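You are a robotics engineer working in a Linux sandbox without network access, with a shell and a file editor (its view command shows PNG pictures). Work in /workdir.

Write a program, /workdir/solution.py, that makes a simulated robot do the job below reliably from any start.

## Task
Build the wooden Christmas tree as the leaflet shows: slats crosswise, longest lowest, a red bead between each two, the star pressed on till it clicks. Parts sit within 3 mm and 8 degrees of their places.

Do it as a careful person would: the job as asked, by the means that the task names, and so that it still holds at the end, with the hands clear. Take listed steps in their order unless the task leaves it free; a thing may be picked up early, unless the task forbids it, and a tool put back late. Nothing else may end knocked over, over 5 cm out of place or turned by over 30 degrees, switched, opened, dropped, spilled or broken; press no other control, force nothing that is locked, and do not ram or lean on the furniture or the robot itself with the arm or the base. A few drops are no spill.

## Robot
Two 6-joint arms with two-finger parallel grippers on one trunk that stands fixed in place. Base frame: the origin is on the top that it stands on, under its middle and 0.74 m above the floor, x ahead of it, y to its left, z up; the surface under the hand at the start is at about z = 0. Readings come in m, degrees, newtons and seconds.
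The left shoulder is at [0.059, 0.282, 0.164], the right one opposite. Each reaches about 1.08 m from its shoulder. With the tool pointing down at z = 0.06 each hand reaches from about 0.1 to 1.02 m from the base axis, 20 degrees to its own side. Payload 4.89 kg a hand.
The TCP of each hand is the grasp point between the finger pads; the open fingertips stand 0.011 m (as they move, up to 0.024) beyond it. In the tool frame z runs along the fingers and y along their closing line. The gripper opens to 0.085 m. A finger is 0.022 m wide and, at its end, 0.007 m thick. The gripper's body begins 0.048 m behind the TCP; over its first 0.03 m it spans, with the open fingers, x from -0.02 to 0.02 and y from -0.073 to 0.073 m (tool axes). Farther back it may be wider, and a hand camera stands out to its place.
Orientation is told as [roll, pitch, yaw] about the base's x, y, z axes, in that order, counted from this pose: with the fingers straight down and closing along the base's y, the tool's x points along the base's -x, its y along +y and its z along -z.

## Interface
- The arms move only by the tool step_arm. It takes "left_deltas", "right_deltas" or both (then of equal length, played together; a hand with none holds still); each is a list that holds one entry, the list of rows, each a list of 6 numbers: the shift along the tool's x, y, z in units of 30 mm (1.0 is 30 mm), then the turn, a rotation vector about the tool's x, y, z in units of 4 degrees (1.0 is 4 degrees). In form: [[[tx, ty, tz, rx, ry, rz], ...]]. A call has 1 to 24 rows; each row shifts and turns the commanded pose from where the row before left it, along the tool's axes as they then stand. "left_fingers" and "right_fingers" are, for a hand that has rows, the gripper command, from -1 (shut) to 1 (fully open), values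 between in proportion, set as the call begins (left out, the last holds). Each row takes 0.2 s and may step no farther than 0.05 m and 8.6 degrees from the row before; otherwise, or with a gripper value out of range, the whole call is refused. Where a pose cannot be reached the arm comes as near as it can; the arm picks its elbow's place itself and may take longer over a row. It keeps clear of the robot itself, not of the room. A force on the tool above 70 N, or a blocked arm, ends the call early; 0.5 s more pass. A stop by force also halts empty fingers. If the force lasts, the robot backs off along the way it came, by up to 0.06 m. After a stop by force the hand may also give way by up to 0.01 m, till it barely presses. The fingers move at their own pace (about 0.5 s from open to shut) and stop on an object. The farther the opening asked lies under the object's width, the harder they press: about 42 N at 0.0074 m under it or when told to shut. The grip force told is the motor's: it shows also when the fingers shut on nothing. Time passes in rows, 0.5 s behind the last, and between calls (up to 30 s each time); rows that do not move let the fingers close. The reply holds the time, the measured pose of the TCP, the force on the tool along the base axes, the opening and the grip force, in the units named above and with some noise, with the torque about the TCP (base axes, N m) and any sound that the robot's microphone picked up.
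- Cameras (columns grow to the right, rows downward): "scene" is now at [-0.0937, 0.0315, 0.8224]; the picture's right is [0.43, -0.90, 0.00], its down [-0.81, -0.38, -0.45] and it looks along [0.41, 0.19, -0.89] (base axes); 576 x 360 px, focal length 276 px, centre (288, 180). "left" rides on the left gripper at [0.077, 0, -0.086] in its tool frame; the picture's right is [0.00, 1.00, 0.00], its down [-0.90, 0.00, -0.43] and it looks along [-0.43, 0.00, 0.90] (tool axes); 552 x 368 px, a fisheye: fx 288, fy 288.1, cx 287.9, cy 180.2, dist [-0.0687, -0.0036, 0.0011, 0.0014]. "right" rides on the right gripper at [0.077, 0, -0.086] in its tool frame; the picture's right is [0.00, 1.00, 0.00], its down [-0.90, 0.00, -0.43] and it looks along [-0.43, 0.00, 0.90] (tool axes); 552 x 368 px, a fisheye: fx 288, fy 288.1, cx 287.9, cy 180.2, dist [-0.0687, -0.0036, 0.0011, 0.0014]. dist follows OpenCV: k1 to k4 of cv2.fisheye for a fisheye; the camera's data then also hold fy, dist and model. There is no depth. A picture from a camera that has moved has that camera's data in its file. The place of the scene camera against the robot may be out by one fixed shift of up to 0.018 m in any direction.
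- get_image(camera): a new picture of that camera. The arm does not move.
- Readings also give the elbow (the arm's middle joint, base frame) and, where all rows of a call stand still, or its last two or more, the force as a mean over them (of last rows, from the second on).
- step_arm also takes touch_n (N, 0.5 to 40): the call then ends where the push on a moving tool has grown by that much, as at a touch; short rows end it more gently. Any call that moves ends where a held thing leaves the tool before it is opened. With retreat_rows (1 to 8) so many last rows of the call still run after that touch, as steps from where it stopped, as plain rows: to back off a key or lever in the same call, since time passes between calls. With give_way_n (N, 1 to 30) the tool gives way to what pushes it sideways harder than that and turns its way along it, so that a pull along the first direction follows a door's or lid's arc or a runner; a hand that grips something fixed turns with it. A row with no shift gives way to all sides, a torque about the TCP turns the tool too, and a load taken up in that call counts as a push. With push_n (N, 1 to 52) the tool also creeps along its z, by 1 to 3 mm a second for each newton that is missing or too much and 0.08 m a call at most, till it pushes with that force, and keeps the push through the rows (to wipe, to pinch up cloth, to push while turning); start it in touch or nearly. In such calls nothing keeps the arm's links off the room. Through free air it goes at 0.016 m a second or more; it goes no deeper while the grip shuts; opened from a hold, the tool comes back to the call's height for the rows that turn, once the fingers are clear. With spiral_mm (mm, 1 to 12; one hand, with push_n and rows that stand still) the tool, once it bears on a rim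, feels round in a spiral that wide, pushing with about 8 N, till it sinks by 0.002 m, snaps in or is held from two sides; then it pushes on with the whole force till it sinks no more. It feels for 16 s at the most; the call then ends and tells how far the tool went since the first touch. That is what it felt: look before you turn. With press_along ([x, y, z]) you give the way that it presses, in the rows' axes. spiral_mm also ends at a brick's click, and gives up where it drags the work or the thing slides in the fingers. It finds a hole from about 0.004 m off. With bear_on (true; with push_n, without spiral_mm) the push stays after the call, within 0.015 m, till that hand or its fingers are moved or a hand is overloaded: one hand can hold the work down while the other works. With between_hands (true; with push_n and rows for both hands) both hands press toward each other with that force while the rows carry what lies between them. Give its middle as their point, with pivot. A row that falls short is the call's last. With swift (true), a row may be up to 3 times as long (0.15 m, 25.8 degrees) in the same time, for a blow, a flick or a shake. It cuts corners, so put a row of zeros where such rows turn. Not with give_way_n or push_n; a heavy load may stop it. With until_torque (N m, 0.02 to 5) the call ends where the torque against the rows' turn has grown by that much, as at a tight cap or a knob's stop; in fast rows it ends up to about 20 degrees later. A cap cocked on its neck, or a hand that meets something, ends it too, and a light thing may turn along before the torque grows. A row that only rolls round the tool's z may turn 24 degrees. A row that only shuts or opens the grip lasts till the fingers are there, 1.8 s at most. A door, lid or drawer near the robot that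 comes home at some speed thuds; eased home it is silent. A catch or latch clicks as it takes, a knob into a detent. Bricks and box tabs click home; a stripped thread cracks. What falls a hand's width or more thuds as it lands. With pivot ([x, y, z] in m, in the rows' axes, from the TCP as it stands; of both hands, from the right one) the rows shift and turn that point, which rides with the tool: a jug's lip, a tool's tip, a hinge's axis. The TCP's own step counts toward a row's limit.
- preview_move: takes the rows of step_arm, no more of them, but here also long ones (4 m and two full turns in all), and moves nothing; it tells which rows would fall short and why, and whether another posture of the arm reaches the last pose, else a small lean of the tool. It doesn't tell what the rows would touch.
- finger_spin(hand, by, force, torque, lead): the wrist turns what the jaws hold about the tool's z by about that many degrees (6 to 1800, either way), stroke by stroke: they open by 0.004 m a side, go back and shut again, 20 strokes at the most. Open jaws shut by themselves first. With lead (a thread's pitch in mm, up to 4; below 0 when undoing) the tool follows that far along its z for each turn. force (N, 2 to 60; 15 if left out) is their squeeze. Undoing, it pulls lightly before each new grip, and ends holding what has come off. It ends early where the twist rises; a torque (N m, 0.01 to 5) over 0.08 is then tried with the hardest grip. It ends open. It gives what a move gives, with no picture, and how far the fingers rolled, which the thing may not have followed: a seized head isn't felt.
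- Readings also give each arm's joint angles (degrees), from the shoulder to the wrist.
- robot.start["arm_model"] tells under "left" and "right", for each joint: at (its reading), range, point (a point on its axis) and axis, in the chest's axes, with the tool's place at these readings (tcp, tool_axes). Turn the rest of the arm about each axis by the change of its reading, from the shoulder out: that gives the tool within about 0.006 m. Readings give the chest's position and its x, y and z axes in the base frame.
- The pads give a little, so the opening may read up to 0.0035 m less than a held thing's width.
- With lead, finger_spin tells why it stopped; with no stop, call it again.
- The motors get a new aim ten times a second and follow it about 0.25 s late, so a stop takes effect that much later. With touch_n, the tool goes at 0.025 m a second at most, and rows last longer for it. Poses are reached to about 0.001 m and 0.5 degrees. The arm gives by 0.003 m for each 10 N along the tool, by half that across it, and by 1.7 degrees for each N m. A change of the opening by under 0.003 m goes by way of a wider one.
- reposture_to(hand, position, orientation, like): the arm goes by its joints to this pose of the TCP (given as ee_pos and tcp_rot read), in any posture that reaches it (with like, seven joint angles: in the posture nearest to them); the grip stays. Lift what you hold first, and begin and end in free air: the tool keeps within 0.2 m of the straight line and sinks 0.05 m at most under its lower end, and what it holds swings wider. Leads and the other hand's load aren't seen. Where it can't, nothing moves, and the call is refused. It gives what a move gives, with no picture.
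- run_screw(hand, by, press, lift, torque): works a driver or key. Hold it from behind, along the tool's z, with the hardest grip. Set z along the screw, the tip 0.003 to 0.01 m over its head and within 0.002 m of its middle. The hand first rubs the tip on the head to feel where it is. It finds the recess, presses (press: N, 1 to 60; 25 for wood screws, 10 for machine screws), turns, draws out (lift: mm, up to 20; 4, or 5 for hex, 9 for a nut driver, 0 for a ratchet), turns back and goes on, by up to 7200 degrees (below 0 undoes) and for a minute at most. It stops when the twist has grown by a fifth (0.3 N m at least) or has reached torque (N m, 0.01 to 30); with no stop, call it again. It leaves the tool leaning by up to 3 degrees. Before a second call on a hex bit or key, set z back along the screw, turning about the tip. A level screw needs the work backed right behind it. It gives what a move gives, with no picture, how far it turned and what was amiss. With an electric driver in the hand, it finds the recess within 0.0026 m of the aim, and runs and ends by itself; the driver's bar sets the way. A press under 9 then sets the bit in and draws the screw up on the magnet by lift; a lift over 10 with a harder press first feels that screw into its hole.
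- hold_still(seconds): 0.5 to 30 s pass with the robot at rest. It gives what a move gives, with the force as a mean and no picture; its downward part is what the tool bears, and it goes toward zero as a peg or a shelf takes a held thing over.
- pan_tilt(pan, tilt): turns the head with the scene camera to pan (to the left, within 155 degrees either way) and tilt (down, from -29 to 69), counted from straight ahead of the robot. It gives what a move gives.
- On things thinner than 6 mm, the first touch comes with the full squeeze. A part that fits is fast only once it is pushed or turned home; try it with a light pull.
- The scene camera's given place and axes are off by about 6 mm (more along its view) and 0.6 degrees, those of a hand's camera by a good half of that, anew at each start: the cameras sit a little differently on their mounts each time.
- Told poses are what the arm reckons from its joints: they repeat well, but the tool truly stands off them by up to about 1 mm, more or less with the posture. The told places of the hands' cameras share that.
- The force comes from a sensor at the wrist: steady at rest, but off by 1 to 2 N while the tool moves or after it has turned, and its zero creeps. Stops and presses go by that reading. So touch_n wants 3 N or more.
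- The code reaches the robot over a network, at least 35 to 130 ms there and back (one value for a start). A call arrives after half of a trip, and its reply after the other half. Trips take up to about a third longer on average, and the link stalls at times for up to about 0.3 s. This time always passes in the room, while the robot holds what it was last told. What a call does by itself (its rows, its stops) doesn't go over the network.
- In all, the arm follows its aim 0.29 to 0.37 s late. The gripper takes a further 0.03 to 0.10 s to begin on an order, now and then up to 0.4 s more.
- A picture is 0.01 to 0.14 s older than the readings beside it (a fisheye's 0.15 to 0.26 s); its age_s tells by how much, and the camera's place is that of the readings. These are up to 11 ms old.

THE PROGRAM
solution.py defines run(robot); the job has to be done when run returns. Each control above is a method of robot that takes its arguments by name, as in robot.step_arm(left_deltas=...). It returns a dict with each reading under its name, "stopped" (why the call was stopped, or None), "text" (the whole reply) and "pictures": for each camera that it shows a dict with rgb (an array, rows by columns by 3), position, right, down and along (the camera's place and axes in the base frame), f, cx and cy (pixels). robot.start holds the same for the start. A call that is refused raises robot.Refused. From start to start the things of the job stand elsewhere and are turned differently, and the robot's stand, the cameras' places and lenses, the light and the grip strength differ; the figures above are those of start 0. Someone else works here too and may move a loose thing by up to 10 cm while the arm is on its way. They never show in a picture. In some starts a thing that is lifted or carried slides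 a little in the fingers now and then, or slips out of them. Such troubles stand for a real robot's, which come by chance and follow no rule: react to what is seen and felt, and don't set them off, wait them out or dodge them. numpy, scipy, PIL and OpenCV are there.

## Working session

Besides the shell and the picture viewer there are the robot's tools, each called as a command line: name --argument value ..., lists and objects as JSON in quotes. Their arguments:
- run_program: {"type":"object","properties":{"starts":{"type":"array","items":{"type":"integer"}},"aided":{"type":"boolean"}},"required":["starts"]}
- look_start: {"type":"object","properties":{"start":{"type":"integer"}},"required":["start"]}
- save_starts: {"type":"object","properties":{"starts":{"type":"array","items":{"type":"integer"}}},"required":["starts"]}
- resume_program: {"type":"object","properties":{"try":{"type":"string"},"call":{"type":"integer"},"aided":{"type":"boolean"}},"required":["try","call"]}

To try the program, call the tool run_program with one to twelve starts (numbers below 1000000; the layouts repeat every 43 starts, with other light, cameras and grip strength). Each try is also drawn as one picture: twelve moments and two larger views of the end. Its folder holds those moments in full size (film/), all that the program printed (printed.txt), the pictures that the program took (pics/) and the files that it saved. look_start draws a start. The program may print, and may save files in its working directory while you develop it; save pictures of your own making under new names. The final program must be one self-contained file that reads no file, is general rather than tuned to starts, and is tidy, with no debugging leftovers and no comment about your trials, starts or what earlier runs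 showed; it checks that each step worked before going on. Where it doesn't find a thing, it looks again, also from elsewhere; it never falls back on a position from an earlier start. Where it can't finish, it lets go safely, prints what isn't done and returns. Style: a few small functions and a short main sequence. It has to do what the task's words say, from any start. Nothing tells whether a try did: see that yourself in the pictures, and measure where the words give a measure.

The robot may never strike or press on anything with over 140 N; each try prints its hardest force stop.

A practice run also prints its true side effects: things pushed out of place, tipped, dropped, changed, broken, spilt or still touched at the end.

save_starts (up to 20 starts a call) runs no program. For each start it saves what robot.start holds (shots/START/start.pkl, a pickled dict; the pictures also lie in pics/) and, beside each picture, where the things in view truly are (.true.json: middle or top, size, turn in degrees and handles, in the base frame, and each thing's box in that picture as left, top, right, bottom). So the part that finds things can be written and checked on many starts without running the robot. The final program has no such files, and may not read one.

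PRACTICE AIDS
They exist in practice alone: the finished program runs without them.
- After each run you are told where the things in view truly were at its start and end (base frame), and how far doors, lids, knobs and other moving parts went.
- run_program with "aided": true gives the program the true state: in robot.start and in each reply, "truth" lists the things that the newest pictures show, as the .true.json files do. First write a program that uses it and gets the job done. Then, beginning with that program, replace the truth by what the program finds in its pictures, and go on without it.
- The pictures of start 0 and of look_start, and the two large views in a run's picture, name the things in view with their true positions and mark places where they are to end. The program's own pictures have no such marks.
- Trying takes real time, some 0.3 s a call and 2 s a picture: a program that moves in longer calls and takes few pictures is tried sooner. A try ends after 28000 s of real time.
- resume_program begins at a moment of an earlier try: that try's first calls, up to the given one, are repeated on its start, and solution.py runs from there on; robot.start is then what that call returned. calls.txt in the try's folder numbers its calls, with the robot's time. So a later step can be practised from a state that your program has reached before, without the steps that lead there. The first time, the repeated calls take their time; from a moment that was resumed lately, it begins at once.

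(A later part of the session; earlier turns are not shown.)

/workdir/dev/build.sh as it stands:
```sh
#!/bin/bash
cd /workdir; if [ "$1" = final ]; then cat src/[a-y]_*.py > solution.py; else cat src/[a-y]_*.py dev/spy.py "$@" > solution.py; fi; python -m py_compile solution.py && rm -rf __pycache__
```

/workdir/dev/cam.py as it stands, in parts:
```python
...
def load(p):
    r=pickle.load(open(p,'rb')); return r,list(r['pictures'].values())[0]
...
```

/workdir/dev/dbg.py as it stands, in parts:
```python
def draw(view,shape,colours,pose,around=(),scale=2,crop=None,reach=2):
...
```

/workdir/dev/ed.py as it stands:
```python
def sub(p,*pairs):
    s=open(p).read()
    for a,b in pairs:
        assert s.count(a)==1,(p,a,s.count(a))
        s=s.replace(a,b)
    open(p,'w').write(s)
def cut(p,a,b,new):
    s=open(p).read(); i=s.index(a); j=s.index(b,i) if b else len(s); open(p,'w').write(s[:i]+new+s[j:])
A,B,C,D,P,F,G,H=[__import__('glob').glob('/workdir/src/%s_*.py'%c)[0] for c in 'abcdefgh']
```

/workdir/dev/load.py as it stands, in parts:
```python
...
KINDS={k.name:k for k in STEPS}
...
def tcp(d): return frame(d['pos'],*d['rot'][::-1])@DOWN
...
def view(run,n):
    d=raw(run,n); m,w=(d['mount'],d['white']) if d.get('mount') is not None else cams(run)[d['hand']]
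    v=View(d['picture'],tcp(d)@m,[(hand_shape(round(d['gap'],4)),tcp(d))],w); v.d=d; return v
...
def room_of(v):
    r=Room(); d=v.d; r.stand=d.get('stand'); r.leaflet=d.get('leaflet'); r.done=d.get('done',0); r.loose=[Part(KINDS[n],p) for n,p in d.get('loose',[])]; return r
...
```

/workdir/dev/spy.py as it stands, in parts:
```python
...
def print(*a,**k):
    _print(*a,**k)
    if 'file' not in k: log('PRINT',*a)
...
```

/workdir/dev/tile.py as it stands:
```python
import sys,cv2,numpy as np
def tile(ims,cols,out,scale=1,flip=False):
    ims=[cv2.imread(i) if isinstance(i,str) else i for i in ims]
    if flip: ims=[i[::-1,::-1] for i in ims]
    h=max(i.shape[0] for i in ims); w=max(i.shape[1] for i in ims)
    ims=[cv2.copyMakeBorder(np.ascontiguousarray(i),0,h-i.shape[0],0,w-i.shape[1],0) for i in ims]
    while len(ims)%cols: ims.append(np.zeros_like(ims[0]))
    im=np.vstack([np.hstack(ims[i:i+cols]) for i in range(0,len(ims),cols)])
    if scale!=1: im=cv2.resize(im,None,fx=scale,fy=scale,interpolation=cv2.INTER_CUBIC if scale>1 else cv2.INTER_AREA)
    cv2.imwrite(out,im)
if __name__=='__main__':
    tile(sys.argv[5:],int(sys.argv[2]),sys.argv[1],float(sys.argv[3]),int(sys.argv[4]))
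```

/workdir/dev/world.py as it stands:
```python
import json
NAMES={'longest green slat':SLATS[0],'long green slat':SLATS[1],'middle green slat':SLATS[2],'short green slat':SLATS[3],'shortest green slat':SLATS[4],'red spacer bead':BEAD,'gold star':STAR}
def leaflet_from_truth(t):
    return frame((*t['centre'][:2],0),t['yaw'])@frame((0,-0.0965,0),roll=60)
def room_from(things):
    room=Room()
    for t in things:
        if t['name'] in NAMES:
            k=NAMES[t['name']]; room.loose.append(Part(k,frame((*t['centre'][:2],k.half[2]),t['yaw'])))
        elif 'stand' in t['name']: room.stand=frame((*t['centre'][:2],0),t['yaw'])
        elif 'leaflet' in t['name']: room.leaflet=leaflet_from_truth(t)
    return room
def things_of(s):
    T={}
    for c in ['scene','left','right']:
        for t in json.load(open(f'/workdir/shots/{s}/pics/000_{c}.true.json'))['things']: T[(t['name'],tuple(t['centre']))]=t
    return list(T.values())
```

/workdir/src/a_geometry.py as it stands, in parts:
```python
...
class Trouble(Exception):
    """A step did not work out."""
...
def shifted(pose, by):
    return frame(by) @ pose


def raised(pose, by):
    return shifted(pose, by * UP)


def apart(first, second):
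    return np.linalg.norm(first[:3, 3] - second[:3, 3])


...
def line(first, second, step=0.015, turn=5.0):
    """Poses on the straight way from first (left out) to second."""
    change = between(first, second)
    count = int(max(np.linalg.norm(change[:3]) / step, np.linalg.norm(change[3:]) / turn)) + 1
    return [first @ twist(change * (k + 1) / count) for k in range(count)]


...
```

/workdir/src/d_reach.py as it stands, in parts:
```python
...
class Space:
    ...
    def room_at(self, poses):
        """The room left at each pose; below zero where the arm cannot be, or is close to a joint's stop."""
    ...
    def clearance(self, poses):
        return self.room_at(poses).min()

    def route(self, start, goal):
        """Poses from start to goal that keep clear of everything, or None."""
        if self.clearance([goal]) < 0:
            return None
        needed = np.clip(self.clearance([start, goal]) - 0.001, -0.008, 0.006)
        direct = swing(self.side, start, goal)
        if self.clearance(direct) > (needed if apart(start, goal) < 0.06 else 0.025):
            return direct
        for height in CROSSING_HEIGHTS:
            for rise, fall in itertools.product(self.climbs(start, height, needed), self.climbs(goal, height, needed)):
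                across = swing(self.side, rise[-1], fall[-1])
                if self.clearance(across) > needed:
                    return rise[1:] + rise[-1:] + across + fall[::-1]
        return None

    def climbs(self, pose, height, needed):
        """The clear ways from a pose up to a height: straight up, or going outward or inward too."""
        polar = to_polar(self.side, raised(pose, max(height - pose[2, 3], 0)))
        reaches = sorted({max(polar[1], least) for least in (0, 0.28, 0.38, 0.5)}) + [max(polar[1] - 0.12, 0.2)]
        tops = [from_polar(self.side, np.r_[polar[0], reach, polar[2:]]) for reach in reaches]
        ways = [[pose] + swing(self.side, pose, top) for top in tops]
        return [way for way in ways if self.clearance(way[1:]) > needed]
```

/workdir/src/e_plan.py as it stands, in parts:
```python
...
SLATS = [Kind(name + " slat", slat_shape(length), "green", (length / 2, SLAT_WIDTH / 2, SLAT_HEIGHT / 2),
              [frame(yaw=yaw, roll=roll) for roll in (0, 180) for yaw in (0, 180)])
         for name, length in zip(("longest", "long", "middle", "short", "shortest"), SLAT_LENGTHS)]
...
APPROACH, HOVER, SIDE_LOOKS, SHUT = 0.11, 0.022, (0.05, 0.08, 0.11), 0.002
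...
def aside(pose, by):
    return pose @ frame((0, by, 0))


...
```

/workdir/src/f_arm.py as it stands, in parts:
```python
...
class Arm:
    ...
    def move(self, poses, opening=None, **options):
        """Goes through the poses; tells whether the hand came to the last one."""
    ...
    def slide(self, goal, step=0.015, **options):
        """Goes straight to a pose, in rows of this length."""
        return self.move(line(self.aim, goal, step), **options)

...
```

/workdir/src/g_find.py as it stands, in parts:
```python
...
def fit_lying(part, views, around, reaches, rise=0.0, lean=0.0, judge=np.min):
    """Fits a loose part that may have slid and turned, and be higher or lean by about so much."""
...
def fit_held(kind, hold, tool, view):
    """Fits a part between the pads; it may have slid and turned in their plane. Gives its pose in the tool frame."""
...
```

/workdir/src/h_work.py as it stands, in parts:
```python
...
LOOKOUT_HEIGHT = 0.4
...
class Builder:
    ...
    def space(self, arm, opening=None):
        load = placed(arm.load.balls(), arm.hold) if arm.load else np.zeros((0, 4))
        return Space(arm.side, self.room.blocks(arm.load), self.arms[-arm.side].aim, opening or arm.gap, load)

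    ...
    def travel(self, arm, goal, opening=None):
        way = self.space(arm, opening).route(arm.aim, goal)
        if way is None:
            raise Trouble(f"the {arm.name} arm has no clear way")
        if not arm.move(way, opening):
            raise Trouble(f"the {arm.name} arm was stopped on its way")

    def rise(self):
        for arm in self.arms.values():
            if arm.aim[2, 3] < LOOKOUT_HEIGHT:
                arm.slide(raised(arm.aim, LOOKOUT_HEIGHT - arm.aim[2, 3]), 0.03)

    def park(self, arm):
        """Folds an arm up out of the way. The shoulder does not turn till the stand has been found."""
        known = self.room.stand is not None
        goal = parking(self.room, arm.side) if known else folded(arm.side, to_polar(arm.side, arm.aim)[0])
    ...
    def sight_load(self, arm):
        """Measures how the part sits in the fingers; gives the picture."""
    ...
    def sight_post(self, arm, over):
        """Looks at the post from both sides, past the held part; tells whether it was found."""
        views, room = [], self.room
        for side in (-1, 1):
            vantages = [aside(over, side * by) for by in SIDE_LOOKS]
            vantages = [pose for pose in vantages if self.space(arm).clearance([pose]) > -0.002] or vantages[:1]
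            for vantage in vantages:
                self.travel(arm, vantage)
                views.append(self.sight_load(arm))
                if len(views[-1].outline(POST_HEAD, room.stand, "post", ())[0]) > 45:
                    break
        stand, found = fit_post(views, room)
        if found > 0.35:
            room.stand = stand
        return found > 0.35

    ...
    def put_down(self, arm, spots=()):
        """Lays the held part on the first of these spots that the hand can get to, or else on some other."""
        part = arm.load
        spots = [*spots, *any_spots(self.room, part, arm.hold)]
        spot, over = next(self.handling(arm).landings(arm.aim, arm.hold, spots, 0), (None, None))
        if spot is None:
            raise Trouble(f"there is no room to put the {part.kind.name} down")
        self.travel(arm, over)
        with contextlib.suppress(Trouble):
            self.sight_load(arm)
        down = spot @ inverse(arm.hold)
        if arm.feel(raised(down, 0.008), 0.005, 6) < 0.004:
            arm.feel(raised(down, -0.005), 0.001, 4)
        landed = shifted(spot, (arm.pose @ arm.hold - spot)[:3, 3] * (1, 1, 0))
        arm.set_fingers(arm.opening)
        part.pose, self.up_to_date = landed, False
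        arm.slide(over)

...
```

```bash
cd /workdir && cat > /tmp/e1.py <<'E'
exec(open('/workdir/dev/ed.py').read())
sub(D,('''        if self.clearance([goal]) < 0:
            return None
        needed = np.clip(self.clearance([start, goal]) - 0.001, -0.008, 0.006)
''','''        at_start, at_goal = self.room_at([start, goal])
        if at_goal < 0:
            return None
        needed = np.clip(min(at_start, at_goal) - 0.001, -0.008, 0.006)
'''),
('''            for rise, fall in itertools.product(self.climbs(start, height, needed), self.climbs(goal, height, needed)):
''','''            rises = self.climbs(start, height, min(needed, at_start - 0.001))
            for rise, fall in itertools.product(rises, self.climbs(goal, height, needed)):
'''))
sub(H,('''    def rise(self):
        for arm in self.arms.values():
            if arm.aim[2, 3] < LOOKOUT_HEIGHT:
                arm.slide(raised(arm.aim, LOOKOUT_HEIGHT - arm.aim[2, 3]), 0.03)
''','''    def rise(self):
        """Draws the hands up from the table and back from the wall."""
        for arm in self.arms.values():
            x, _, z = arm.aim[:3, 3]
            goal = shifted(arm.aim, (min(0.52 - x, 0), 0, max(LOOKOUT_HEIGHT - z, 0)))
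            if apart(arm.aim, goal) > 0.01:
                arm.slide(goal, 0.03)
'''),
('''        for side in (-1, 1):
            vantages = [aside(over, side * by) for by in SIDE_LOOKS]
            vantages = [pose for pose in vantages if self.space(arm).clearance([pose]) > -0.002] or vantages[:1]
            for vantage in vantages:
                self.travel(arm, vantage)
                views.append(self.sight_load(arm))
''','''        self.travel(arm, over)
        for side in (-1, 1):
            for by in SIDE_LOOKS:
                way = line(arm.aim, aside(over, side * by))
                if by > SIDE_LOOKS[0] and self.space(arm).clearance(way) < -0.002:
                    break
                if not arm.move(way):
                    raise Trouble(f"the {arm.name} arm was stopped beside the post")
                views.append(self.sight_load(arm))
'''))
E
python /tmp/e1.py && dev/build.sh && sed -n '/def sight_post/,/return found/p' src/h_work.py
```

```text
    def sight_post(self, arm, over):
        """Looks at the post from both sides, past the held part; tells whether it was found."""
        views, room = [], self.room
        self.travel(arm, over)
        for side in (-1, 1):
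            for by in SIDE_LOOKS:
                way = line(arm.aim, aside(over, side * by))
                if by > SIDE_LOOKS[0] and self.space(arm).clearance(way) < -0.002:
                    break
                if not arm.move(way):
                    raise Trouble(f"the {arm.name} arm was stopped beside the post")
                views.append(self.sight_load(arm))
                if len(views[-1].outline(POST_HEAD, room.stand, "post", ())[0]) > 45:
                    break
        stand, found = fit_post(views, room)
        if found > 0.35:
            room.stand = stand
        return found > 0.35
```

run_program --starts '[45,46,50,51,52,55,56,57,58,59,60,61]' --aided true

```text
start 45: the program ran to its end; ended at 584 s after 248 calls; force stops 0; side effects: none; picture: runs/019_start45/film.png
truly, at the start (base frame, m): log tree stand middle [0.216, 0.209, 0.114], turned 31.0 degrees; longest green slat middle [0.381, 0.468, 0.007], turned -91.0 degrees; red spacer bead middle [0.224, 0.053, 0.011], turned 29.0 degrees; long green slat middle [0.241, 0.488, 0.007], turned -95.0 degrees; red spacer bead middle [0.142, 0.051, 0.011], turned -104.0 degrees; middle green slat middle [0.307, 0.478, 0.007], turned -86.0 degrees; red spacer bead middle [0.377, 0.111, 0.011], turned 112.0 degrees; short green slat middle [0.416, -0.041, 0.007], turned -60.0 degrees; red spacer bead middle [0.251, -0.066, 0.011], turned -63.0 degrees; shortest green slat middle [0.431, -0.2, 0.007], turned -122.0 degrees; gold star middle [0.249, -0.187, 0.04], turned -56.0 degrees; slat tree leaflet middle [0.542, 0.483, 0.133], turned -93.0 degrees
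truly, at the end (base frame, m): log tree stand middle [0.215, 0.208, 0.114], turned 31.0 degrees; longest green slat middle [0.215, 0.207, 0.073], turned -148.0 degrees; long green slat middle [0.215, 0.208, 0.106], turned 118.0 degrees; middle green slat middle [0.215, 0.207, 0.14], turned 30.0 degrees; short green slat middle [0.215, 0.208, 0.174], turned 120.0 degrees; shortest green slat middle [0.215, 0.208, 0.208], turned -149.0 degrees; gold star middle [0.215, 0.208, 0.256], turned 31.0 degrees
The tree is built and the star has clicked on.

start 46: the program ran to its end; ended at 554 s after 240 calls; force stops 0; side effects: none; picture: runs/019_start46/film.png
truly, at the start (base frame, m): log tree stand middle [0.397, 0.156, 0.114], turned -102.0 degrees; longest green slat middle [0.467, 0.406, 0.007], turned -94.0 degrees; red spacer bead middle [0.289, -0.013, 0.011], turned -72.0 degrees; long green slat middle [0.178, 0.343, 0.007], turned 92.0 degrees; red spacer bead middle [0.414, -0.031, 0.011], turned -95.0 degrees; middle green slat middle [0.35, 0.404, 0.007], turned 72.0 degrees; red spacer bead middle [0.358, -0.009, 0.011], turned -88.0 degrees; short green slat middle [0.517, -0.031, 0.007], turned 103.0 degrees; red spacer bead middle [0.352, -0.067, 0.011], turned -100.0 degrees; shortest green slat middle [0.338, -0.261, 0.007], turned 177.0 degrees; gold star middle [0.254, -0.188, 0.04], turned -136.0 degrees; slat tree leaflet middle [0.619, 0.385, 0.133], turned -94.0 degrees
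truly, at the end (base frame, m): log tree stand middle [0.395, 0.154, 0.114], turned -102.0 degrees; longest green slat middle [0.395, 0.154, 0.073], turned 168.0 degrees; long green slat middle [0.395, 0.154, 0.106], turned -103.0 degrees; red spacer bead middle [0.395, 0.154, 0.157], turned -77.0 degrees; middle green slat middle [0.395, 0.154, 0.14], turned -12.0 degrees; red spacer bead middle [0.395, 0.154, 0.191], turned -85.0 degrees; short green slat middle [0.395, 0.154, 0.174], turned 78.0 degrees; shortest green slat middle [0.395, 0.155, 0.208], turned 169.0 degrees; gold star middle [0.395, 0.154, 0.256], turned 168.0 degrees
The tree is built and the star has clicked on.

start 50: the program ran to its end; ended at 572 s after 243 calls; force stops 0; side effects: none; picture: runs/019_start50/film.png
truly, at the start (base frame, m): log tree stand middle [0.26, 0.157, 0.114], turned -87.0 degrees; longest green slat middle [0.424, 0.434, 0.007], turned -92.0 degrees; red spacer bead middle [0.299, 0.012, 0.011], turned -54.0 degrees; long green slat middle [0.243, 0.394, 0.007], turned 75.0 degrees; red spacer bead middle [0.199, -0.072, 0.011], turned 57.0 degrees; middle green slat middle [0.351, 0.364, 0.007], turned -98.0 degrees; red spacer bead middle [0.375, 0.005, 0.011], turned -84.0 degrees; short green slat middle [0.575, 0.013, 0.007], turned -57.0 degrees; red spacer bead middle [0.265, -0.06, 0.011], turned -65.0 degrees; shortest green slat middle [0.454, -0.125, 0.007], turned -106.0 degrees; gold star middle [0.349, -0.157, 0.04], turned -107.0 degrees; slat tree leaflet middle [0.594, 0.417, 0.133], turned -92.0 degrees
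truly, at the end (base frame, m): log tree stand middle [0.257, 0.157, 0.114], turned -86.0 degrees; longest green slat middle [0.257, 0.157, 0.073], turned -88.0 degrees; red spacer bead middle [0.257, 0.156, 0.191], turned -47.0 degrees; long green slat middle [0.257, 0.156, 0.106], turned 3.0 degrees; middle green slat middle [0.257, 0.157, 0.14], turned 93.0 degrees; short green slat middle [0.257, 0.156, 0.174], turned 4.0 degrees; shortest green slat middle [0.257, 0.156, 0.208], turned -86.0 degrees; gold star middle [0.257, 0.157, 0.256], turned -87.0 degrees
The tree is built and the star has clicked on.

start 51: the program ran to its end; ended at 552 s after 236 calls; force stops 0; side effects: none; picture: runs/019_start51/film.png
truly, at the start (base frame, m): log tree stand middle [0.338, 0.075, 0.114], turned -91.0 degrees; longest green slat middle [0.394, 0.306, 0.007], turned -89.0 degrees; red spacer bead middle [0.177, -0.028, 0.011], turned 98.0 degrees; long green slat middle [0.111, 0.251, 0.007], turned -69.0 degrees; red spacer bead middle [0.137, -0.094, 0.011], turned -80.0 degrees; middle green slat middle [0.253, 0.298, 0.007], turned 61.0 degrees; red spacer bead middle [0.285, -0.054, 0.011], turned -127.0 degrees; short green slat middle [0.507, -0.033, 0.007], turned -65.0 degrees; red spacer bead middle [0.358, -0.094, 0.011], turned -167.0 degrees; shortest green slat middle [0.477, -0.186, 0.007], turned -69.0 degrees; gold star middle [0.148, -0.167, 0.04], turned -94.0 degrees; slat tree leaflet middle [0.562, 0.266, 0.133], turned -93.0 degrees
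truly, at the end (base frame, m): log tree stand middle [0.337, 0.075, 0.114], turned -90.0 degrees; longest green slat middle [0.336, 0.075, 0.073], turned -178.0 degrees; long green slat middle [0.337, 0.074, 0.106], turned 90.0 degrees; middle green slat middle [0.336, 0.075, 0.14], turned 0.0 degrees; red spacer bead middle [0.336, 0.074, 0.157], turned -127.0 degrees; short green slat middle [0.337, 0.075, 0.174], turned -90.0 degrees; shortest green slat middle [0.336, 0.074, 0.208], turned 0.0 degrees; gold star middle [0.337, 0.075, 0.256], turned -180.0 degrees
The tree is built and the star has clicked on.

start 52: the program ran to its end; ended at 717 s after 280 calls; force stops 0; side effects: none; picture: runs/019_start52/film.png
truly, at the start (base frame, m): log tree stand middle [0.387, 0.12, 0.114], turned -4.0 degrees; longest green slat middle [0.451, 0.385, 0.007], turned -94.0 degrees; red spacer bead middle [0.233, 0.014, 0.011], turned -67.0 degrees; long green slat middle [0.204, 0.283, 0.007], turned -75.0 degrees; red spacer bead middle [0.228, -0.097, 0.011], turned 30.0 degrees; middle green slat middle [0.35, 0.346, 0.007], turned -82.0 degrees; red spacer bead middle [0.376, -0.003, 0.011], turned -82.0 degrees; short green slat middle [0.458, -0.077, 0.007], turned -88.0 degrees; red spacer bead middle [0.32, -0.025, 0.011], turned -21.0 degrees; shortest green slat middle [0.55, -0.196, 0.007], turned -53.0 degrees; gold star middle [0.331, -0.218, 0.04], turned -58.0 degrees; slat tree leaflet middle [0.637, 0.365, 0.133], turned -89.0 degrees
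truly, at the end (base frame, m): log tree stand middle [0.387, 0.12, 0.114], turned -4.0 degrees; longest green slat middle [0.387, 0.12, 0.073], turned 174.0 degrees; long green slat middle [0.387, 0.12, 0.106], turned 85.0 degrees; middle green slat middle [0.387, 0.12, 0.14], turned -4.0 degrees; short green slat middle [0.387, 0.12, 0.174], turned -94.0 degrees; shortest green slat middle [0.387, 0.12, 0.208], turned -4.0 degrees; gold star middle [0.387, 0.12, 0.256], turned -5.0 degrees
Setback: something was in the way to the long slat.
The tree is built and the star has clicked on.

start 55: the program ran to its end; ended at 672 s after 268 calls; force stops 0; side effects: none; picture: runs/019_start55/film.png
truly, at the start (base frame, m): log tree stand middle [0.348, 0.15, 0.114], turned -102.0 degrees; longest green slat middle [0.425, 0.386, 0.007], turned -94.0 degrees; red spacer bead middle [0.184, 0.031, 0.011], turned -104.0 degrees; long green slat middle [0.209, 0.376, 0.007], turned -130.0 degrees; red spacer bead middle [0.193, -0.083, 0.011], turned -78.0 degrees; middle green slat middle [0.337, 0.37, 0.007], turned -88.0 degrees; red spacer bead middle [0.29, -0.004, 0.011], turned -58.0 degrees; short green slat middle [0.516, 0.015, 0.007], turned -59.0 degrees; red spacer bead middle [0.313, -0.123, 0.011], turned 117.0 degrees; shortest green slat middle [0.551, -0.179, 0.007], turned -102.0 degrees; gold star middle [0.387, -0.236, 0.04], turned -105.0 degrees; slat tree leaflet middle [0.611, 0.335, 0.133], turned -98.0 degrees
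truly, at the end (base frame, m): log tree stand middle [0.348, 0.149, 0.114], turned -102.0 degrees; longest green slat middle [0.348, 0.149, 0.073], turned 166.0 degrees; long green slat middle [0.347, 0.149, 0.106], turned 78.0 degrees; middle green slat middle [0.347, 0.149, 0.14], turned -12.0 degrees; short green slat middle [0.347, 0.149, 0.174], turned -102.0 degrees; shortest green slat middle [0.348, 0.149, 0.208], turned 167.0 degrees; gold star middle [0.348, 0.149, 0.256], turned -12.0 degrees
The tree is built and the star has clicked on.

start 56: the program ran to its end; ended at 770 s after 312 calls; force stops 0; side effects: none; picture: runs/019_start56/film.png
truly, at the start (base frame, m): log tree stand middle [0.278, 0.271, 0.114], turned 119.0 degrees; longest green slat middle [0.446, 0.457, 0.007], turned -88.0 degrees; red spacer bead middle [0.197, 0.116, 0.011], turned 152.0 degrees; long green slat middle [0.271, 0.503, 0.007], turned -96.0 degrees; red spacer bead middle [0.259, 0.059, 0.011], turned -91.0 degrees; middle green slat middle [0.37, 0.545, 0.007], turned 80.0 degrees; red spacer bead middle [0.353, 0.089, 0.011], turned -89.0 degrees; short green slat middle [0.566, 0.108, 0.007], turned -72.0 degrees; red spacer bead middle [0.341, 0.0, 0.011], turned -29.0 degrees; shortest green slat middle [0.455, -0.184, 0.007], turned -116.0 degrees; gold star middle [0.422, -0.039, 0.04], turned -92.0 degrees; slat tree leaflet middle [0.636, 0.454, 0.133], turned -95.0 degrees
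truly, at the end (base frame, m): log tree stand middle [0.278, 0.272, 0.114], turned 119.0 degrees; longest green slat middle [0.278, 0.272, 0.073], turned -154.0 degrees; long green slat middle [0.278, 0.273, 0.106], turned 121.0 degrees; middle green slat middle [0.278, 0.272, 0.14], turned 31.0 degrees; short green slat middle [0.278, 0.272, 0.174], turned 119.0 degrees; shortest green slat middle [0.278, 0.272, 0.208], turned 29.0 degrees; gold star middle [0.278, 0.272, 0.256], turned 30.0 degrees
Setback: the shortest slat does not sit in the fingers as it should.
Setback: the shortest slat does not sit in the fingers as it should.
The tree is built and the star has clicked on.

start 57: the program ran to its end; ended at 623 s after 256 calls; force stops 0; side effects: none; picture: runs/019_start57/film.png
truly, at the start (base frame, m): log tree stand middle [0.28, 0.156, 0.114], turned -73.0 degrees; longest green slat middle [0.459, 0.354, 0.007], turned -91.0 degrees; red spacer bead middle [0.25, 0.008, 0.011], turned 10.0 degrees; long green slat middle [0.209, 0.386, 0.007], turned -110.0 degrees; red spacer bead middle [0.268, -0.066, 0.011], turned -87.0 degrees; middle green slat middle [0.374, 0.441, 0.007], turned -107.0 degrees; red spacer bead middle [0.471, 0.036, 0.011], turned 38.0 degrees; short green slat middle [0.441, -0.119, 0.007], turned -108.0 degrees; red spacer bead middle [0.321, -0.006, 0.011], turned -20.0 degrees; shortest green slat middle [0.491, -0.25, 0.007], turned 175.0 degrees; gold star middle [0.186, -0.059, 0.04], turned -85.0 degrees; slat tree leaflet middle [0.629, 0.328, 0.133], turned -93.0 degrees
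truly, at the end (base frame, m): log tree stand middle [0.28, 0.155, 0.114], turned -73.0 degrees; longest green slat middle [0.28, 0.155, 0.073], turned -74.0 degrees; long green slat middle [0.28, 0.155, 0.106], turned 16.0 degrees; middle green slat middle [0.28, 0.156, 0.14], turned 107.0 degrees; short green slat middle [0.28, 0.155, 0.174], turned -163.0 degrees; shortest green slat middle [0.281, 0.155, 0.208], turned -73.0 degrees; gold star middle [0.28, 0.155, 0.256], turned -73.0 degrees
Setback: something was in the way to the longest slat.
The tree is built and the star has clicked on.

start 58: the program ran to its end; ended at 659 s after 272 calls; force stops 0; side effects: none; picture: runs/019_start58/film.png
truly, at the start (base frame, m): log tree stand middle [0.255, 0.168, 0.114], turned 163.0 degrees; longest green slat middle [0.44, 0.512, 0.007], turned 90.0 degrees; red spacer bead middle [0.294, -0.021, 0.011], turned -66.0 degrees; long green slat middle [0.24, 0.416, 0.007], turned -74.0 degrees; red spacer bead middle [0.205, -0.072, 0.011], turned -121.0 degrees; middle green slat middle [0.338, 0.409, 0.007], turned -91.0 degrees; red spacer bead middle [0.385, -0.032, 0.011], turned -80.0 degrees; short green slat middle [0.548, 0.012, 0.007], turned -82.0 degrees; red spacer bead middle [0.475, -0.041, 0.011], turned 134.0 degrees; shortest green slat middle [0.538, -0.251, 0.007], turned -131.0 degrees; gold star middle [0.288, -0.193, 0.04], turned -77.0 degrees; slat tree leaflet middle [0.614, 0.472, 0.133], turned -88.0 degrees
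truly, at the end (base frame, m): log tree stand middle [0.253, 0.165, 0.114], turned 162.0 degrees; longest green slat middle [0.253, 0.165, 0.073], turned 70.0 degrees; long green slat middle [0.253, 0.165, 0.106], turned -18.0 degrees; middle green slat middle [0.253, 0.165, 0.14], turned -108.0 degrees; short green slat middle [0.253, 0.165, 0.174], turned -18.0 degrees; shortest green slat middle [0.253, 0.165, 0.208], turned -108.0 degrees; gold star middle [0.253, 0.165, 0.256], turned -109.0 degrees
Setback: the longest slat slipped out of the fingers.
The tree is built and the star has clicked on.

start 59: the program ran to its end; ended at 580 s after 246 calls; force stops 0; side effects: none; picture: runs/019_start59/film.png
truly, at the start (base frame, m): log tree stand middle [0.393, 0.204, 0.114], turned 160.0 degrees; longest green slat middle [0.47, 0.484, 0.007], turned -108.0 degrees; red spacer bead middle [0.171, 0.123, 0.011], turned -140.0 degrees; long green slat middle [0.211, 0.466, 0.007], turned -101.0 degrees; red spacer bead middle [0.221, 0.027, 0.011], turned 90.0 degrees; middle green slat middle [0.346, 0.452, 0.007], turned 77.0 degrees; red spacer bead middle [0.24, 0.158, 0.011], turned -66.0 degrees; short green slat middle [0.547, 0.025, 0.007], turned -76.0 degrees; red spacer bead middle [0.373, -0.061, 0.011], turned -55.0 degrees; shortest green slat middle [0.532, -0.122, 0.007], turned -42.0 degrees; gold star middle [0.32, -0.173, 0.04], turned -158.0 degrees; slat tree leaflet middle [0.644, 0.372, 0.133], turned -92.0 degrees
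truly, at the end (base frame, m): log tree stand middle [0.391, 0.205, 0.114], turned 161.0 degrees; longest green slat middle [0.39, 0.205, 0.073], turned 161.0 degrees; red spacer bead middle [0.391, 0.204, 0.157], turned -145.0 degrees; long green slat middle [0.39, 0.205, 0.106], turned -108.0 degrees; middle green slat middle [0.39, 0.205, 0.14], turned 161.0 degrees; short green slat middle [0.391, 0.204, 0.174], turned -109.0 degrees; shortest green slat middle [0.39, 0.205, 0.208], turned -20.0 degrees; gold star middle [0.391, 0.205, 0.256], turned 160.0 degrees
The tree is built and the star has clicked on.

start 60: the program ran to its end; ended at 765 s after 311 calls; force stops 0; side effects: none; picture: runs/019_start60/film.png
truly, at the start (base frame, m): log tree stand middle [0.398, 0.075, 0.114], turned 93.0 degrees; longest green slat middle [0.452, 0.333, 0.007], turned -91.0 degrees; red spacer bead middle [0.197, -0.051, 0.011], turned -96.0 degrees; long green slat middle [0.161, 0.269, 0.007], turned -127.0 degrees; red spacer bead middle [0.179, -0.131, 0.011], turned -91.0 degrees; middle green slat middle [0.318, 0.321, 0.007], turned 121.0 degrees; red spacer bead middle [0.26, -0.045, 0.011], turned -129.0 degrees; short green slat middle [0.579, -0.154, 0.007], turned -100.0 degrees; red spacer bead middle [0.344, -0.193, 0.011], turned -79.0 degrees; shortest green slat middle [0.551, -0.358, 0.007], turned 65.0 degrees; gold star middle [0.424, -0.159, 0.04], turned -126.0 degrees; slat tree leaflet middle [0.613, 0.34, 0.133], turned -88.0 degrees
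truly, at the end (base frame, m): log tree stand middle [0.397, 0.076, 0.114], turned 94.0 degrees; longest green slat middle [0.397, 0.076, 0.073], turned -176.0 degrees; long green slat middle [0.397, 0.076, 0.106], turned 95.0 degrees; middle green slat middle [0.397, 0.076, 0.14], turned 3.0 degrees; short green slat middle [0.397, 0.076, 0.174], turned -87.0 degrees; red spacer bead middle [0.396, 0.076, 0.191], turned -46.0 degrees; shortest green slat middle [0.397, 0.076, 0.208], turned 4.0 degrees; gold star middle [0.397, 0.076, 0.256], turned -176.0 degrees
Setback: the longest slat slipped out of the fingers.
Setback: the long slat slipped out of the fingers.
Setback: the short slat slipped out of the fingers.
The tree is built and the star has clicked on.

start 61: the program ran to its end; ended at 574 s after 240 calls; force stops 0; side effects: none; picture: runs/019_start61/film.png
truly, at the start (base frame, m): log tree stand middle [0.311, 0.137, 0.114], turned -53.0 degrees; longest green slat middle [0.444, 0.408, 0.007], turned -90.0 degrees; red spacer bead middle [0.286, -0.012, 0.011], turned -97.0 degrees; long green slat middle [0.249, 0.388, 0.007], turned -106.0 degrees; red spacer bead middle [0.282, -0.105, 0.011], turned -127.0 degrees; middle green slat middle [0.332, 0.41, 0.007], turned -92.0 degrees; red spacer bead middle [0.41, -0.043, 0.011], turned -104.0 degrees; short green slat middle [0.525, -0.048, 0.007], turned 101.0 degrees; red spacer bead middle [0.431, -0.1, 0.011], turned -78.0 degrees; shortest green slat middle [0.427, -0.181, 0.007], turned 7.0 degrees; gold star middle [0.298, -0.185, 0.04], turned -66.0 degrees; slat tree leaflet middle [0.579, 0.371, 0.133], turned -89.0 degrees
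truly, at the end (base frame, m): log tree stand middle [0.306, 0.132, 0.114], turned -52.0 degrees; longest green slat middle [0.306, 0.131, 0.073], turned 38.0 degrees; long green slat middle [0.306, 0.132, 0.106], turned -53.0 degrees; middle green slat middle [0.306, 0.132, 0.14], turned -142.0 degrees; short green slat middle [0.306, 0.132, 0.174], turned 128.0 degrees; shortest green slat middle [0.306, 0.132, 0.208], turned 38.0 degrees; gold star middle [0.306, 0.132, 0.256], turned 38.0 degrees
The tree is built and the star has clicked on.
```

```bash
cd /workdir && grep -c "leant\|no clear way\|blocked" runs/019_*/log.txt; for s in 52 57; do echo == $s; grep -n -B7 -A5 "PRINT Setback" runs/019_start$s/log.txt | cut -c1-260; done
```

```text
runs/019_start45/log.txt:0
runs/019_start46/log.txt:0
runs/019_start50/log.txt:0
runs/019_start51/log.txt:0
runs/019_start52/log.txt:0
runs/019_start55/log.txt:0
runs/019_start56/log.txt:0
runs/019_start57/log.txt:0
runs/019_start58/log.txt:0
runs/019_start59/log.txt:0
runs/019_start60/log.txt:0
runs/019_start61/log.txt:0
== 52
78-  #58 147s r travel n=24 fingers=0.11 p[432.6  31.7 536.1] r[  0 -44  54] F[ 0.4 -0.8  0.5] g47.3  
79-  #59 153s r travel n=24 fingers=0.11 p[209.9 262.7 260.7] r[  0 -30 106] F[ 0.9 -0.5  1.4] g47.3  
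80-  #60 154s r travel n=4 fingers=0.11 p[210.8 261.6 137.7] r[  0 -30 106] F[ 1.4 -0.5  1.2] g47.3  
81-  #61 picture v017 sight_part
82-     FIT lying long slat [-0.2  1.4  0.   0.   0.  -0.4] q0.97 ERR [ 0.1 -0.9 -0.5] yaw 0.4 tilt 0.0/0
83-  #62 160s r pick_up n=23 touch_n=6 p[209.7 260.9  37.2] r[  0 -30 106] F[-0.6  0.3  0.8] g47.3  23 (right hand): TOUCH now lies on the row's line, as far along as the tool got 
84-  #63 162s r pick_up n=8  p[209.2 261.4 146.8] r[  0 -30 106] F[ 0.2 -0.3 -0.6] g47.3  
85:PRINT Setback: something was in the way to the long slat.
86-  #64 168s r travel n=24  p[418.4 -36.4 348.4] r[ 0 -9 49] F[-0.5  0.4 -0.9] g47.3  
87-  #65 172s r travel n=18  p[ 378.5 -249.9  400.8] r[ 0 10  0] F[-0.4 -0.1 -1.8] g47.3  
88-  #66 173s r set_fingers n=3 fingers=1 p[ 378.5 -249.9  400.8] r[ 0 10  0] F[-0.9 -0.2 -1.6] g85.3  
89-  #67 picture v018 survey
90-  #68 176s r travel n=10  p[ 320.4 -100.5  400.3] r[ 0 10  0] F[-0.9 -0.4 -1.7] g85.3  
== 57
23-  #19 49s l travel n=23  p[469.5 284.8 773.2] r[  0 -60   0] F[ 2.3 -3.5  2.5] g85.1  
24-  #20 54s r travel n=24 fingers=0.11 p[540.3   3.7 427.9] r[  0 -44  46] F[-2.6 -0.9  2.2] g47.2  
25-  #21 59s r travel n=22 fingers=0.11 p[456.3 277.  123. ] r[  0 -30  88] F[-1.  -1.   4.2] g47.2  
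26-  #22 picture v007 sight_part
27-     FIT lying longest slat [ 1.3  0.1  0.   0.   0.  -0. ] q0.93 ERR [-0.9  0.6 -0.5] yaw -0.7 tilt 0.0/0
28-  #23 65s r pick_up n=23 touch_n=6 p[458.3 328.9  36.7] r[  0 -30  88] F[0.5 0.4 1. ] g47.2  23 (right hand): TOUCH now lies on the row's line, as far along as the tool got 
29-  #24 67s r pick_up n=8  p[456.1 272.  131.2] r[  0 -30  88] F[-0.1 -0.1 -0.4] g47.2  
30:PRINT Setback: something was in the way to the longest slat.
31-  #25 73s r travel n=24  p[ 482.5 -134.8  296.4] r[ 0 -3 30] F[ 0.5  1.1 -3.2] g47.2  
32-  #26 76s r travel n=12  p[ 378.8 -249.9  398.9] r[ 0 10  0] F[ 1.6  1.6 -4.5] g47.2  
33-  #27 77s r set_fingers n=3 fingers=1 p[ 378.6 -249.9  398.9] r[ 0 10  0] F[ 1.4  1.7 -4.3] g85.1  
34-  #28 picture v008 survey
35-  #29 80s r travel n=10  p[319.7 -99.9 400. ] r[ 0 10  0] F[ 1.6  1.5 -4.5] g85.1  
```

```bash
cd /workdir && grep -n -B12 -A12 "PRINT Setback" runs/019_start56/log.txt | cut -c1-220
```

```text
277-  #202 500s r pick_up n=23 touch_n=6 p[ 450.9 -189.9   29.3] r[  0 -20  63] F[-0.5 -0.1 -0.2] g46.7  
278-  #203 picture v050 sight_part
279-     FIT lying shortest slat [-1.   1.4  0.   0.   0.   0.4] q0.56 ERR [-1.6  2.  -0.5] yaw -0.3 tilt 0.0/0
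280-  #204 501s r pick_up n=2 touch_n=6 p[ 448.7 -190.7   28. ] r[  0 -20  63] F[0.5 0.3 0.6] g46.7  
281-  #205 502s r set_fingers n=3 fingers=-1 p[ 448.8 -190.7   28.1] r[  0 -20  64] F[0.4 0.1 0.6] g36.0  
282-  #206 504s r pick_up n=8  p[ 431.9 -224.6  131.4] r[  0 -20  64] F[ 0.3 -0.2 -0.7] g36.0  
283-  #207 510s r travel n=24  p[471.3 -42.9 321. ] r[  0 -20  50] F[ 0.6 -0.4 -1.1] g36.0  
284-  #208 515s r travel n=24  p[300.3 251.5 320.2] r[  0 -20  30] F[ 2.1 -0.8 -0.1] g36.0  
285-  #209 517s r travel n=5  p[272.4 271.4 275.8] r[  0 -20  28] F[ 2.2 -0.6 -0.9] g36.0  
286-  #210 518s r sight_post n=4  p[295.9 227.8 276.2] r[  0 -20  28] F[ 1.3 -0.7 -1.2] g36.0  
287-  #211 picture v051 sight_load
288-     FIT held [-0.1  0.3 -1.1  0.   0.8  0. ] q0.26 ERR [ 1.4  0.7 -1. ] yaw 0.3 tilt 0.9/0
289:PRINT Setback: the shortest slat does not sit in the fingers as it should.
290-  #212 524s r travel n=24  p[ 425.4 -147.8  181.3] r[  0 -20   9] F[ 2.  -1.2 -1.4] g36.0  
291-  #213 527s r travel n=12  p[ 372.2 -279.5  135. ] r[  0 -20   0] F[ 1.8 -1.5 -1.6] g36.0  
292-  #214 picture v052 sight_load
293-     FIT held [-0.8  0.2 -0.8  0.   0.9  0. ] q0.21 ERR [ 0.3 -0.2 -0.9] yaw -0.0 tilt 1.3/0
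294-  #215 532s r put_down n=22 touch_n=6 p[ 409.9 -279.2   35.8] r[  0 -20   0] F[-0.4 -0.4  0.1] g36.0  
295-  #216 535s r put_down n=14 touch_n=4 p[ 410.1 -279.4   28.3] r[  0 -20   0] F[ 0.7 -0.1  0.5] g36.0  10 (right hand): TOUCH now lies on the row's line, as far along as the tool got 
296-  #217 536s r set_fingers n=3 fingers=0.11 p[ 410.1 -279.4   28.2] r[  0 -20   0] F[ 0.5 -0.7 -0.3] g47.3  
297-  #218 539s r put_down n=8  p[ 372.9 -280.7  134.9] r[  0 -20   0] F[0.4 0.3 0.3] g47.3  
298-  #219 542s r travel n=14  p[ 380.3 -250.4  400.2] r[ 0 10  0] F[ 1.1  0.9 -1.3] g47.3  
299-  #220 544s r set_fingers n=3 fingers=1 p[ 380.4 -250.4  400. ] r[ 0 10  0] F[ 0.8  0.8 -1.2] g85.3  
300-  #221 picture v053 survey
301-  #222 546s r travel n=9  p[ 319.5 -100.6  400.4] r[ 0 10  0] F[ 0.9  0.8 -0.5] g85.3  
--
321-     FIT lying shortest slat [-1.6  1.5  0.   0.   0.  -0.7] q0.83 ERR [ 1.3  1.1 -0.5] yaw -0.4 tilt 0.0/0
322-  #239 593s r pick_up n=22 touch_n=6 p[ 411.9 -277.6   27.6] r[  0 -20   0] F[ 0.2 -1.1  0.6] g47.3  
323-  #240 picture v060 sight_part
324-     FIT lying shortest slat [ 0.3  0.1  0.   0.   0.  -0.4] q0.48 ERR [ 0.9  1.  -0.5] yaw -0.8 tilt 0.0/0
325-  #241 594s r pick_up n=1 touch_n=6 p[ 411.  -277.8   27.8] r[  0 -20  -1] F[0.  0.3 0.5] g47.3  
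326-  #242 595s r set_fingers n=3 fingers=-1 p[ 411.1 -277.8   27.8] r[  0 -20  -1] F[ 0.3 -0.2 -0.1] g36.0  
327-  #243 597s r pick_up n=8  p[ 372.4 -277.1  131.3] r[  0 -20  -1] F[-0.3  0.4  0.2] g36.0  
328-  #244 603s r travel n=24  p[431.1 -70.5 320.3] r[  0 -20  13] F[-0.1  0.6 -0.3] g36.0  
329-  #245 608s r travel n=24  p[271.  267.2 277.6] r[  0 -20  29] F[-0.2  0.5  0.2] g36.0  
330-  #246 610s r sight_post n=4  p[295.8 223.4 277.4] r[  0 -20  30] F[-0.9  1.   0.5] g36.0  
331-  #247 picture v061 sight_load
332-     FIT held [-0.  -0.2 -1.2 -0.  -0.7  0. ] q0.19 ERR [ 2.4  0.5 -0.9] yaw -0.4 tilt 0.7/0
333:PRINT Setback: the shortest slat does not sit in the fingers as it should.
334-  #248 616s r travel n=24  p[493.2 -47.5 208. ] r[  0 -20  59] F[-2.   1.9  0.9] g36.0  
335-  #249 621s r travel n=24  p[ 426.7 -318.7  138.8] r[  0 -20  89] F[-1.8  2.4  0.9] g36.0  
336-  #250 622s r travel n=1  p[ 420.4 -327.6  135.3] r[  0 -20  90] F[-1.8  2.8  1.7] g36.0  
337-  #251 picture v062 sight_load
338-     FIT held [ 0.7 -0.2 -0.7 -0.  -0.9  0. ] q0.37 ERR [-0.8  0.8 -0.5] yaw -0.1 tilt 0.8/0
339-  #252 627s r put_down n=22 touch_n=6 p[ 420.1 -289.7   37.1] r[  0 -21  90] F[-0.4 -0.8 -0.9] g36.0  
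340-  #253 630s r put_down n=14 touch_n=4 p[ 420.3 -290.    28.5] r[  0 -21  90] F[0.9 0.3 1.1] g36.0  11 (right hand): TOUCH now lies on the row's line, as far along as the tool got 
341-  #254 632s r set_fingers n=3 fingers=0.11 p[ 420.3 -290.    28.5] r[  0 -21  90] F[0.1 0.3 0.1] g47.3  
342-  #255 634s r put_down n=8  p[ 419.9 -327.   134.7] r[  0 -20  90] F[ 0.4  0.5 -0.4] g47.3  
343-  #256 639s r travel n=24  p[ 398.5 -272.6  367.6] r[ 0  7 10] F[ 2.1  0.1 -2.2] g47.3  
344-  #257 640s r travel n=3  p[ 380.4 -249.5  399.4] r[ 0 10  0] F[ 2.7 -0.2 -1.7] g47.3  
345-  #258 642s r set_fingers n=3 fingers=1 p[ 380.3 -250.3  399.5] r[ 0 10  0] F[ 3.2 -0.4 -1.5] g85.3  
```

```bash
cd /workdir && cat dev/dbg.py | head -40; grep -n "SURVEY\|STEP\|TRUTH" runs/019_start52/log.txt | cut -c1-420 | head -12;  grep -n "SURVEY\|STEP\|TRUTH" runs/019_start57/log.txt | cut -c1-420 | head -5; sed -n 44,60p runs/019_start57/log.txt | cut -c1-200
```

```text
def draw(view,shape,colours,pose,around=(),scale=2,crop=None,reach=2):
    im=np.uint8(np.clip(view.rgb[:,:,::-1]*190,0,255)); im=cv2.resize(im,None,fx=scale,fy=scale,interpolation=cv2.INTER_CUBIC); allp=[]
    for c in colours:
        P,N=view.outline(shape,pose,c,around); px=view.project(apply(pose,P)); o=view.border(px,N,c,reach); allp.append(px)
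        for p,k in zip(px,o):
            cv2.circle(im,tuple(np.int32(((p+0.5)*scale-0.5)*16)),12,(255,255,0) if abs(k)<1.2 else (255,0,255),-1,cv2.LINE_AA,4)
    if crop:
        allp=np.vstack(allp)
        c=np.int32((allp.min(0)+allp.max(0))/2*scale) if len(allp) else np.array(im.shape[1::-1])//2
        im=cv2.getRectSubPix(im,crop,(float(c[0]),float(c[1])))
    return im
MOUNT0=np.eye(4); MOUNT0[:3,:3]=Rotation.from_matrix(np.array([[0,1,0],[-0.9037,0,-0.4282],[-0.4282,0,0.9037]]).T).as_matrix(); MOUNT0[:3,3]=[0.0766,0,-0.0866]
def told(p):
    T=np.eye(4); T[:3,:3]=Rotation.from_matrix(np.array([p['right'],p['down'],p['along']]).T).as_matrix(); T[:3,3]=p['position']; return T
20:SURVEY 8s stand [387.2 122.2] -4 leaflet [541.7 367.5] bead [228. -95.  10.] 0; star [ 331. -216.   40.] 120; bead [320. -22.  10.] 0; bead [233.  17.  10.] 0; bead [376.   0.  10.] 0; longest slat [453. 384.   6.] 86; short slat [458. -75.   6.] 92; shortest slat [ 550. -193.    6.] 126; middle slat [352. 345.   6.] 98; long slat [205. 283.   6.] 105
21:STEP 0 longest slat left  open 47 polar [ -6.5 402.5  73.2  93.1 -30.   -0. ] grip [-22.    0.   21.1]
49:STEP 1 bead left  open 44 polar [-44.2 328.1  48.5  -0.8 -40.    0. ] grip [-7.8  7.8 16.6]
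76:STEP 2 long slat right  open 47 polar [ 58.9 579.1  73.2  46.9 -30.    0. ] grip [-22.    0.   21.1]
103:SURVEY 6s stand [386.9 122. ] -5 leaflet [541.9 374.3] bead [228. -96.  10.] 0; star [ 331. -217.   40.] 121; bead [233.  16.  10.] 0; bead [376.  -0.  10.] 0; long slat [246. 240.   6.] 104; shortest slat [ 550. -193.    6.] 127; short slat [458. -75.   6.] 92; middle slat [352. 344.   6.] 99
104:TRUTH bead [233.  14.  11.] y-67 t0; long slat [246. 243.   7.] y-76 t0; bead [228. -97.  11.] y30 t0; middle slat [350. 346.   7.] y-82 t0; bead [376.  -3.  11.] y-82 t0; short slat [458. -77.   7.] y-88 t0; shortest slat [ 550. -196.    7.] y-53 t0; gold star [ 331. -218.   40.] y-58 t0
105:STEP 2 long slat right RELAY [ 490. -350.] open 50 polar [ 66.6 688.2  83.1  53.4  25.    0. ] grip [-65.2   1.2  21.3]
143:SURVEY 7s stand [387.6 122. ] -5 leaflet [540.4 383.1] bead [229. -95.  10.] 0; star [ 332. -217.   40.] 121; long slat [ 494. -366.    6.] 14; bead [377.   0.  10.] 0; bead [233.  16.  10.] 0; middle slat [353. 344.   6.] 98; short slat [458. -75.   6.] 92; shortest slat [ 550. -193.    6.] 127
144:TRUTH bead [233.  14.  11.] y-67 t0; long slat [ 493. -368.    7.] y15 t0; bead [228. -97.  11.] y30 t0; middle slat [350. 346.   7.] y-82 t0; bead [376.  -3.  11.] y-82 t0; short slat [458. -77.   7.] y-88 t0; shortest slat [ 550. -196.    7.] y-53 t0; gold star [ 331. -218.   40.] y-58 t0
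145:STEP 2 long slat right  open 47 polar [-23.6 264.5  73.2  38.5 -30.    0. ] grip [-22.    0.   21.1]
174:STEP 3 bead left  open 44 polar [-56.4 356.5  48.5  -3.6 -40.    0. ] grip [-5.5  9.5 16.6]
203:STEP 4 middle slat left  open 47 polar [  34.4  244.1   91.  -115.9  -20.     0. ] grip [22.   0.  21.1]
21:SURVEY 7s stand [279.3 155.9] 16 leaflet [532.2 356.9] bead [250.   6.  10.] 0; bead [267. -68.  10.] 0; bead [471.  34.  10.] 0; bead [321.  -8.  10.] 0; longest slat [458. 353.   6.] 88; long slat [209. 386.   6.] 69; short slat [ 440. -121.    6.] 72; shortest slat [ 489. -253.    6.] 175; star [185. -61.  40.] 94; middle slat [375. 440.   6.] 72
22:STEP 0 longest slat right  open 47 polar [ 47.6 731.2  73.2  40.7 -30.   -0. ] grip [-22.    0.   21.1]
47:SURVEY 7s stand [279.4 156.3] 16 leaflet [532.5 351.6] bead [268. -68.  10.] 0; bead [250.   5.  10.] 0; bead [471.  34.  10.] 0; bead [321.  -8.  10.] 0; longest slat [482. 403.   6.] 88; long slat [209. 386.   6.] 69; short slat [ 440. -121.    6.] 72; star [185. -61.  40.] 94; middle slat [374. 440.   6.] 72; shortest slat [ 489. -252.    6.] 175
48:STEP 0 longest slat right  open 47 polar [ 47.6 767.7  48.2  41.  -40.   -0. ] grip [-10.    0.   20.3]
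84:STEP 1 bead right  open 44 polar [ 37.2 436.8  48.5  -7.2 -40.   -0. ] grip [-9.5 -5.5 16.6]
  #38 picture v012 survey
  #39 103s l travel n=9  p[359.9 419.4 399.7] r[ 0 10  0] F[ 1.5 -1.  -0.5] g85.1  
  #40 picture v013 survey
SURVEY 7s stand [279.4 156.3] 16 leaflet [532.5 351.6] bead [268. -68.  10.] 0; bead [250.   5.  10.] 0; bead [471.  34.  10.] 0; bead [321.  -8.  10.] 0; longest slat [482. 403.   6.] 88; long slat [
STEP 0 longest slat right  open 47 polar [ 47.6 767.7  48.2  41.  -40.   -0. ] grip [-10.    0.   20.3]
  #41 114s l travel n=23  p[470.3 284.9 773.2] r[  1 -60   0] F[ 1.5 -2.   1.5] g85.1  
  #42 120s r travel n=24 fingers=0.11 p[564.2  18.4 533.1] r[  0 -50  46] F[-1.1 -0.2 -2.1] g47.2  
  #43 126s r travel n=24 fingers=0.11 p[481.2 321.1 214.7] r[  0 -40  89] F[ 0.4 -0.6  0.9] g47.2  
  #44 127s r travel n=3 fingers=0.11 p[480.9 321.9 111. ] r[  0 -40  89] F[ 0.2 -0.6  0.5] g47.2  
  #45 picture v014 sight_part
     FIT lying longest slat [ 0.7 -0.1  0.   0.   0.  -0.2] q0.92 ERR [-0.4 -0.3 -0.5] yaw -0.6 tilt 0.0/0
  #46 133s r pick_up n=23 touch_n=6 p[482.7 392.8  26.4] r[  0 -40  89] F[ 0.   0.  -0.4] g47.2  
  #47 picture v015 sight_part
     FIT lying longest slat [0.  0.5 0.  0.  0.  0.1] q0.96 ERR [-0.9 -0.3 -0.5] yaw -0.5 tilt 0.0/0
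  #48 134s r set_fingers n=3 fingers=-1 p[482.9 392.7  26.8] r[  0 -40  89] F[0.2 0.1 0.3] g36.0  
  #49 137s r pick_up n=8  p[480.6 322.8 110.2] r[  0 -40  88] F[ 0.2  0.4 -1.1] g36.0  
  #50 141s r travel n=19  p[282.8 146.2 276.3] r[  0 -40 106] F[ 0.7 -0.4 -0.4] g36.0  
```

```bash
cd /workdir && cat > dev/u21.py <<'E'
exec(open('/workdir/dev/load.py').read())
ims=[]
for n in (50,51,61,62):
    v=view('019_start56',n); d=v.d; t=tcp(d)
    if d['load']:
        k=KINDS[d['load']]; hold,q=fit_held(k,d['hold'],t,v); pose=t@hold
    else:
        k=SLATS[4]; p=[p for p in room_of(v).loose if p.kind is k][0]; p,q=fit_lying(p,[v],[],(24,12,6,3,2)); pose=p.pose
    print(n,q,v.white)
    ims.append(draw(v,k.shape,['green'],pose,scale=3,crop=(700,560)))
cv2.imwrite('/tmp/a.png',np.vstack([np.hstack(ims[:2]),np.hstack(ims[2:])]))
E
OMP_NUM_THREADS=1 python dev/u21.py
```

```text
Traceback (most recent call last):
  File "/workdir/dev/u21.py", line 9, in <module>
    print(n,q,v.white)
              ^^^^^^^
AttributeError: 'View' object has no attribute 'white'
```

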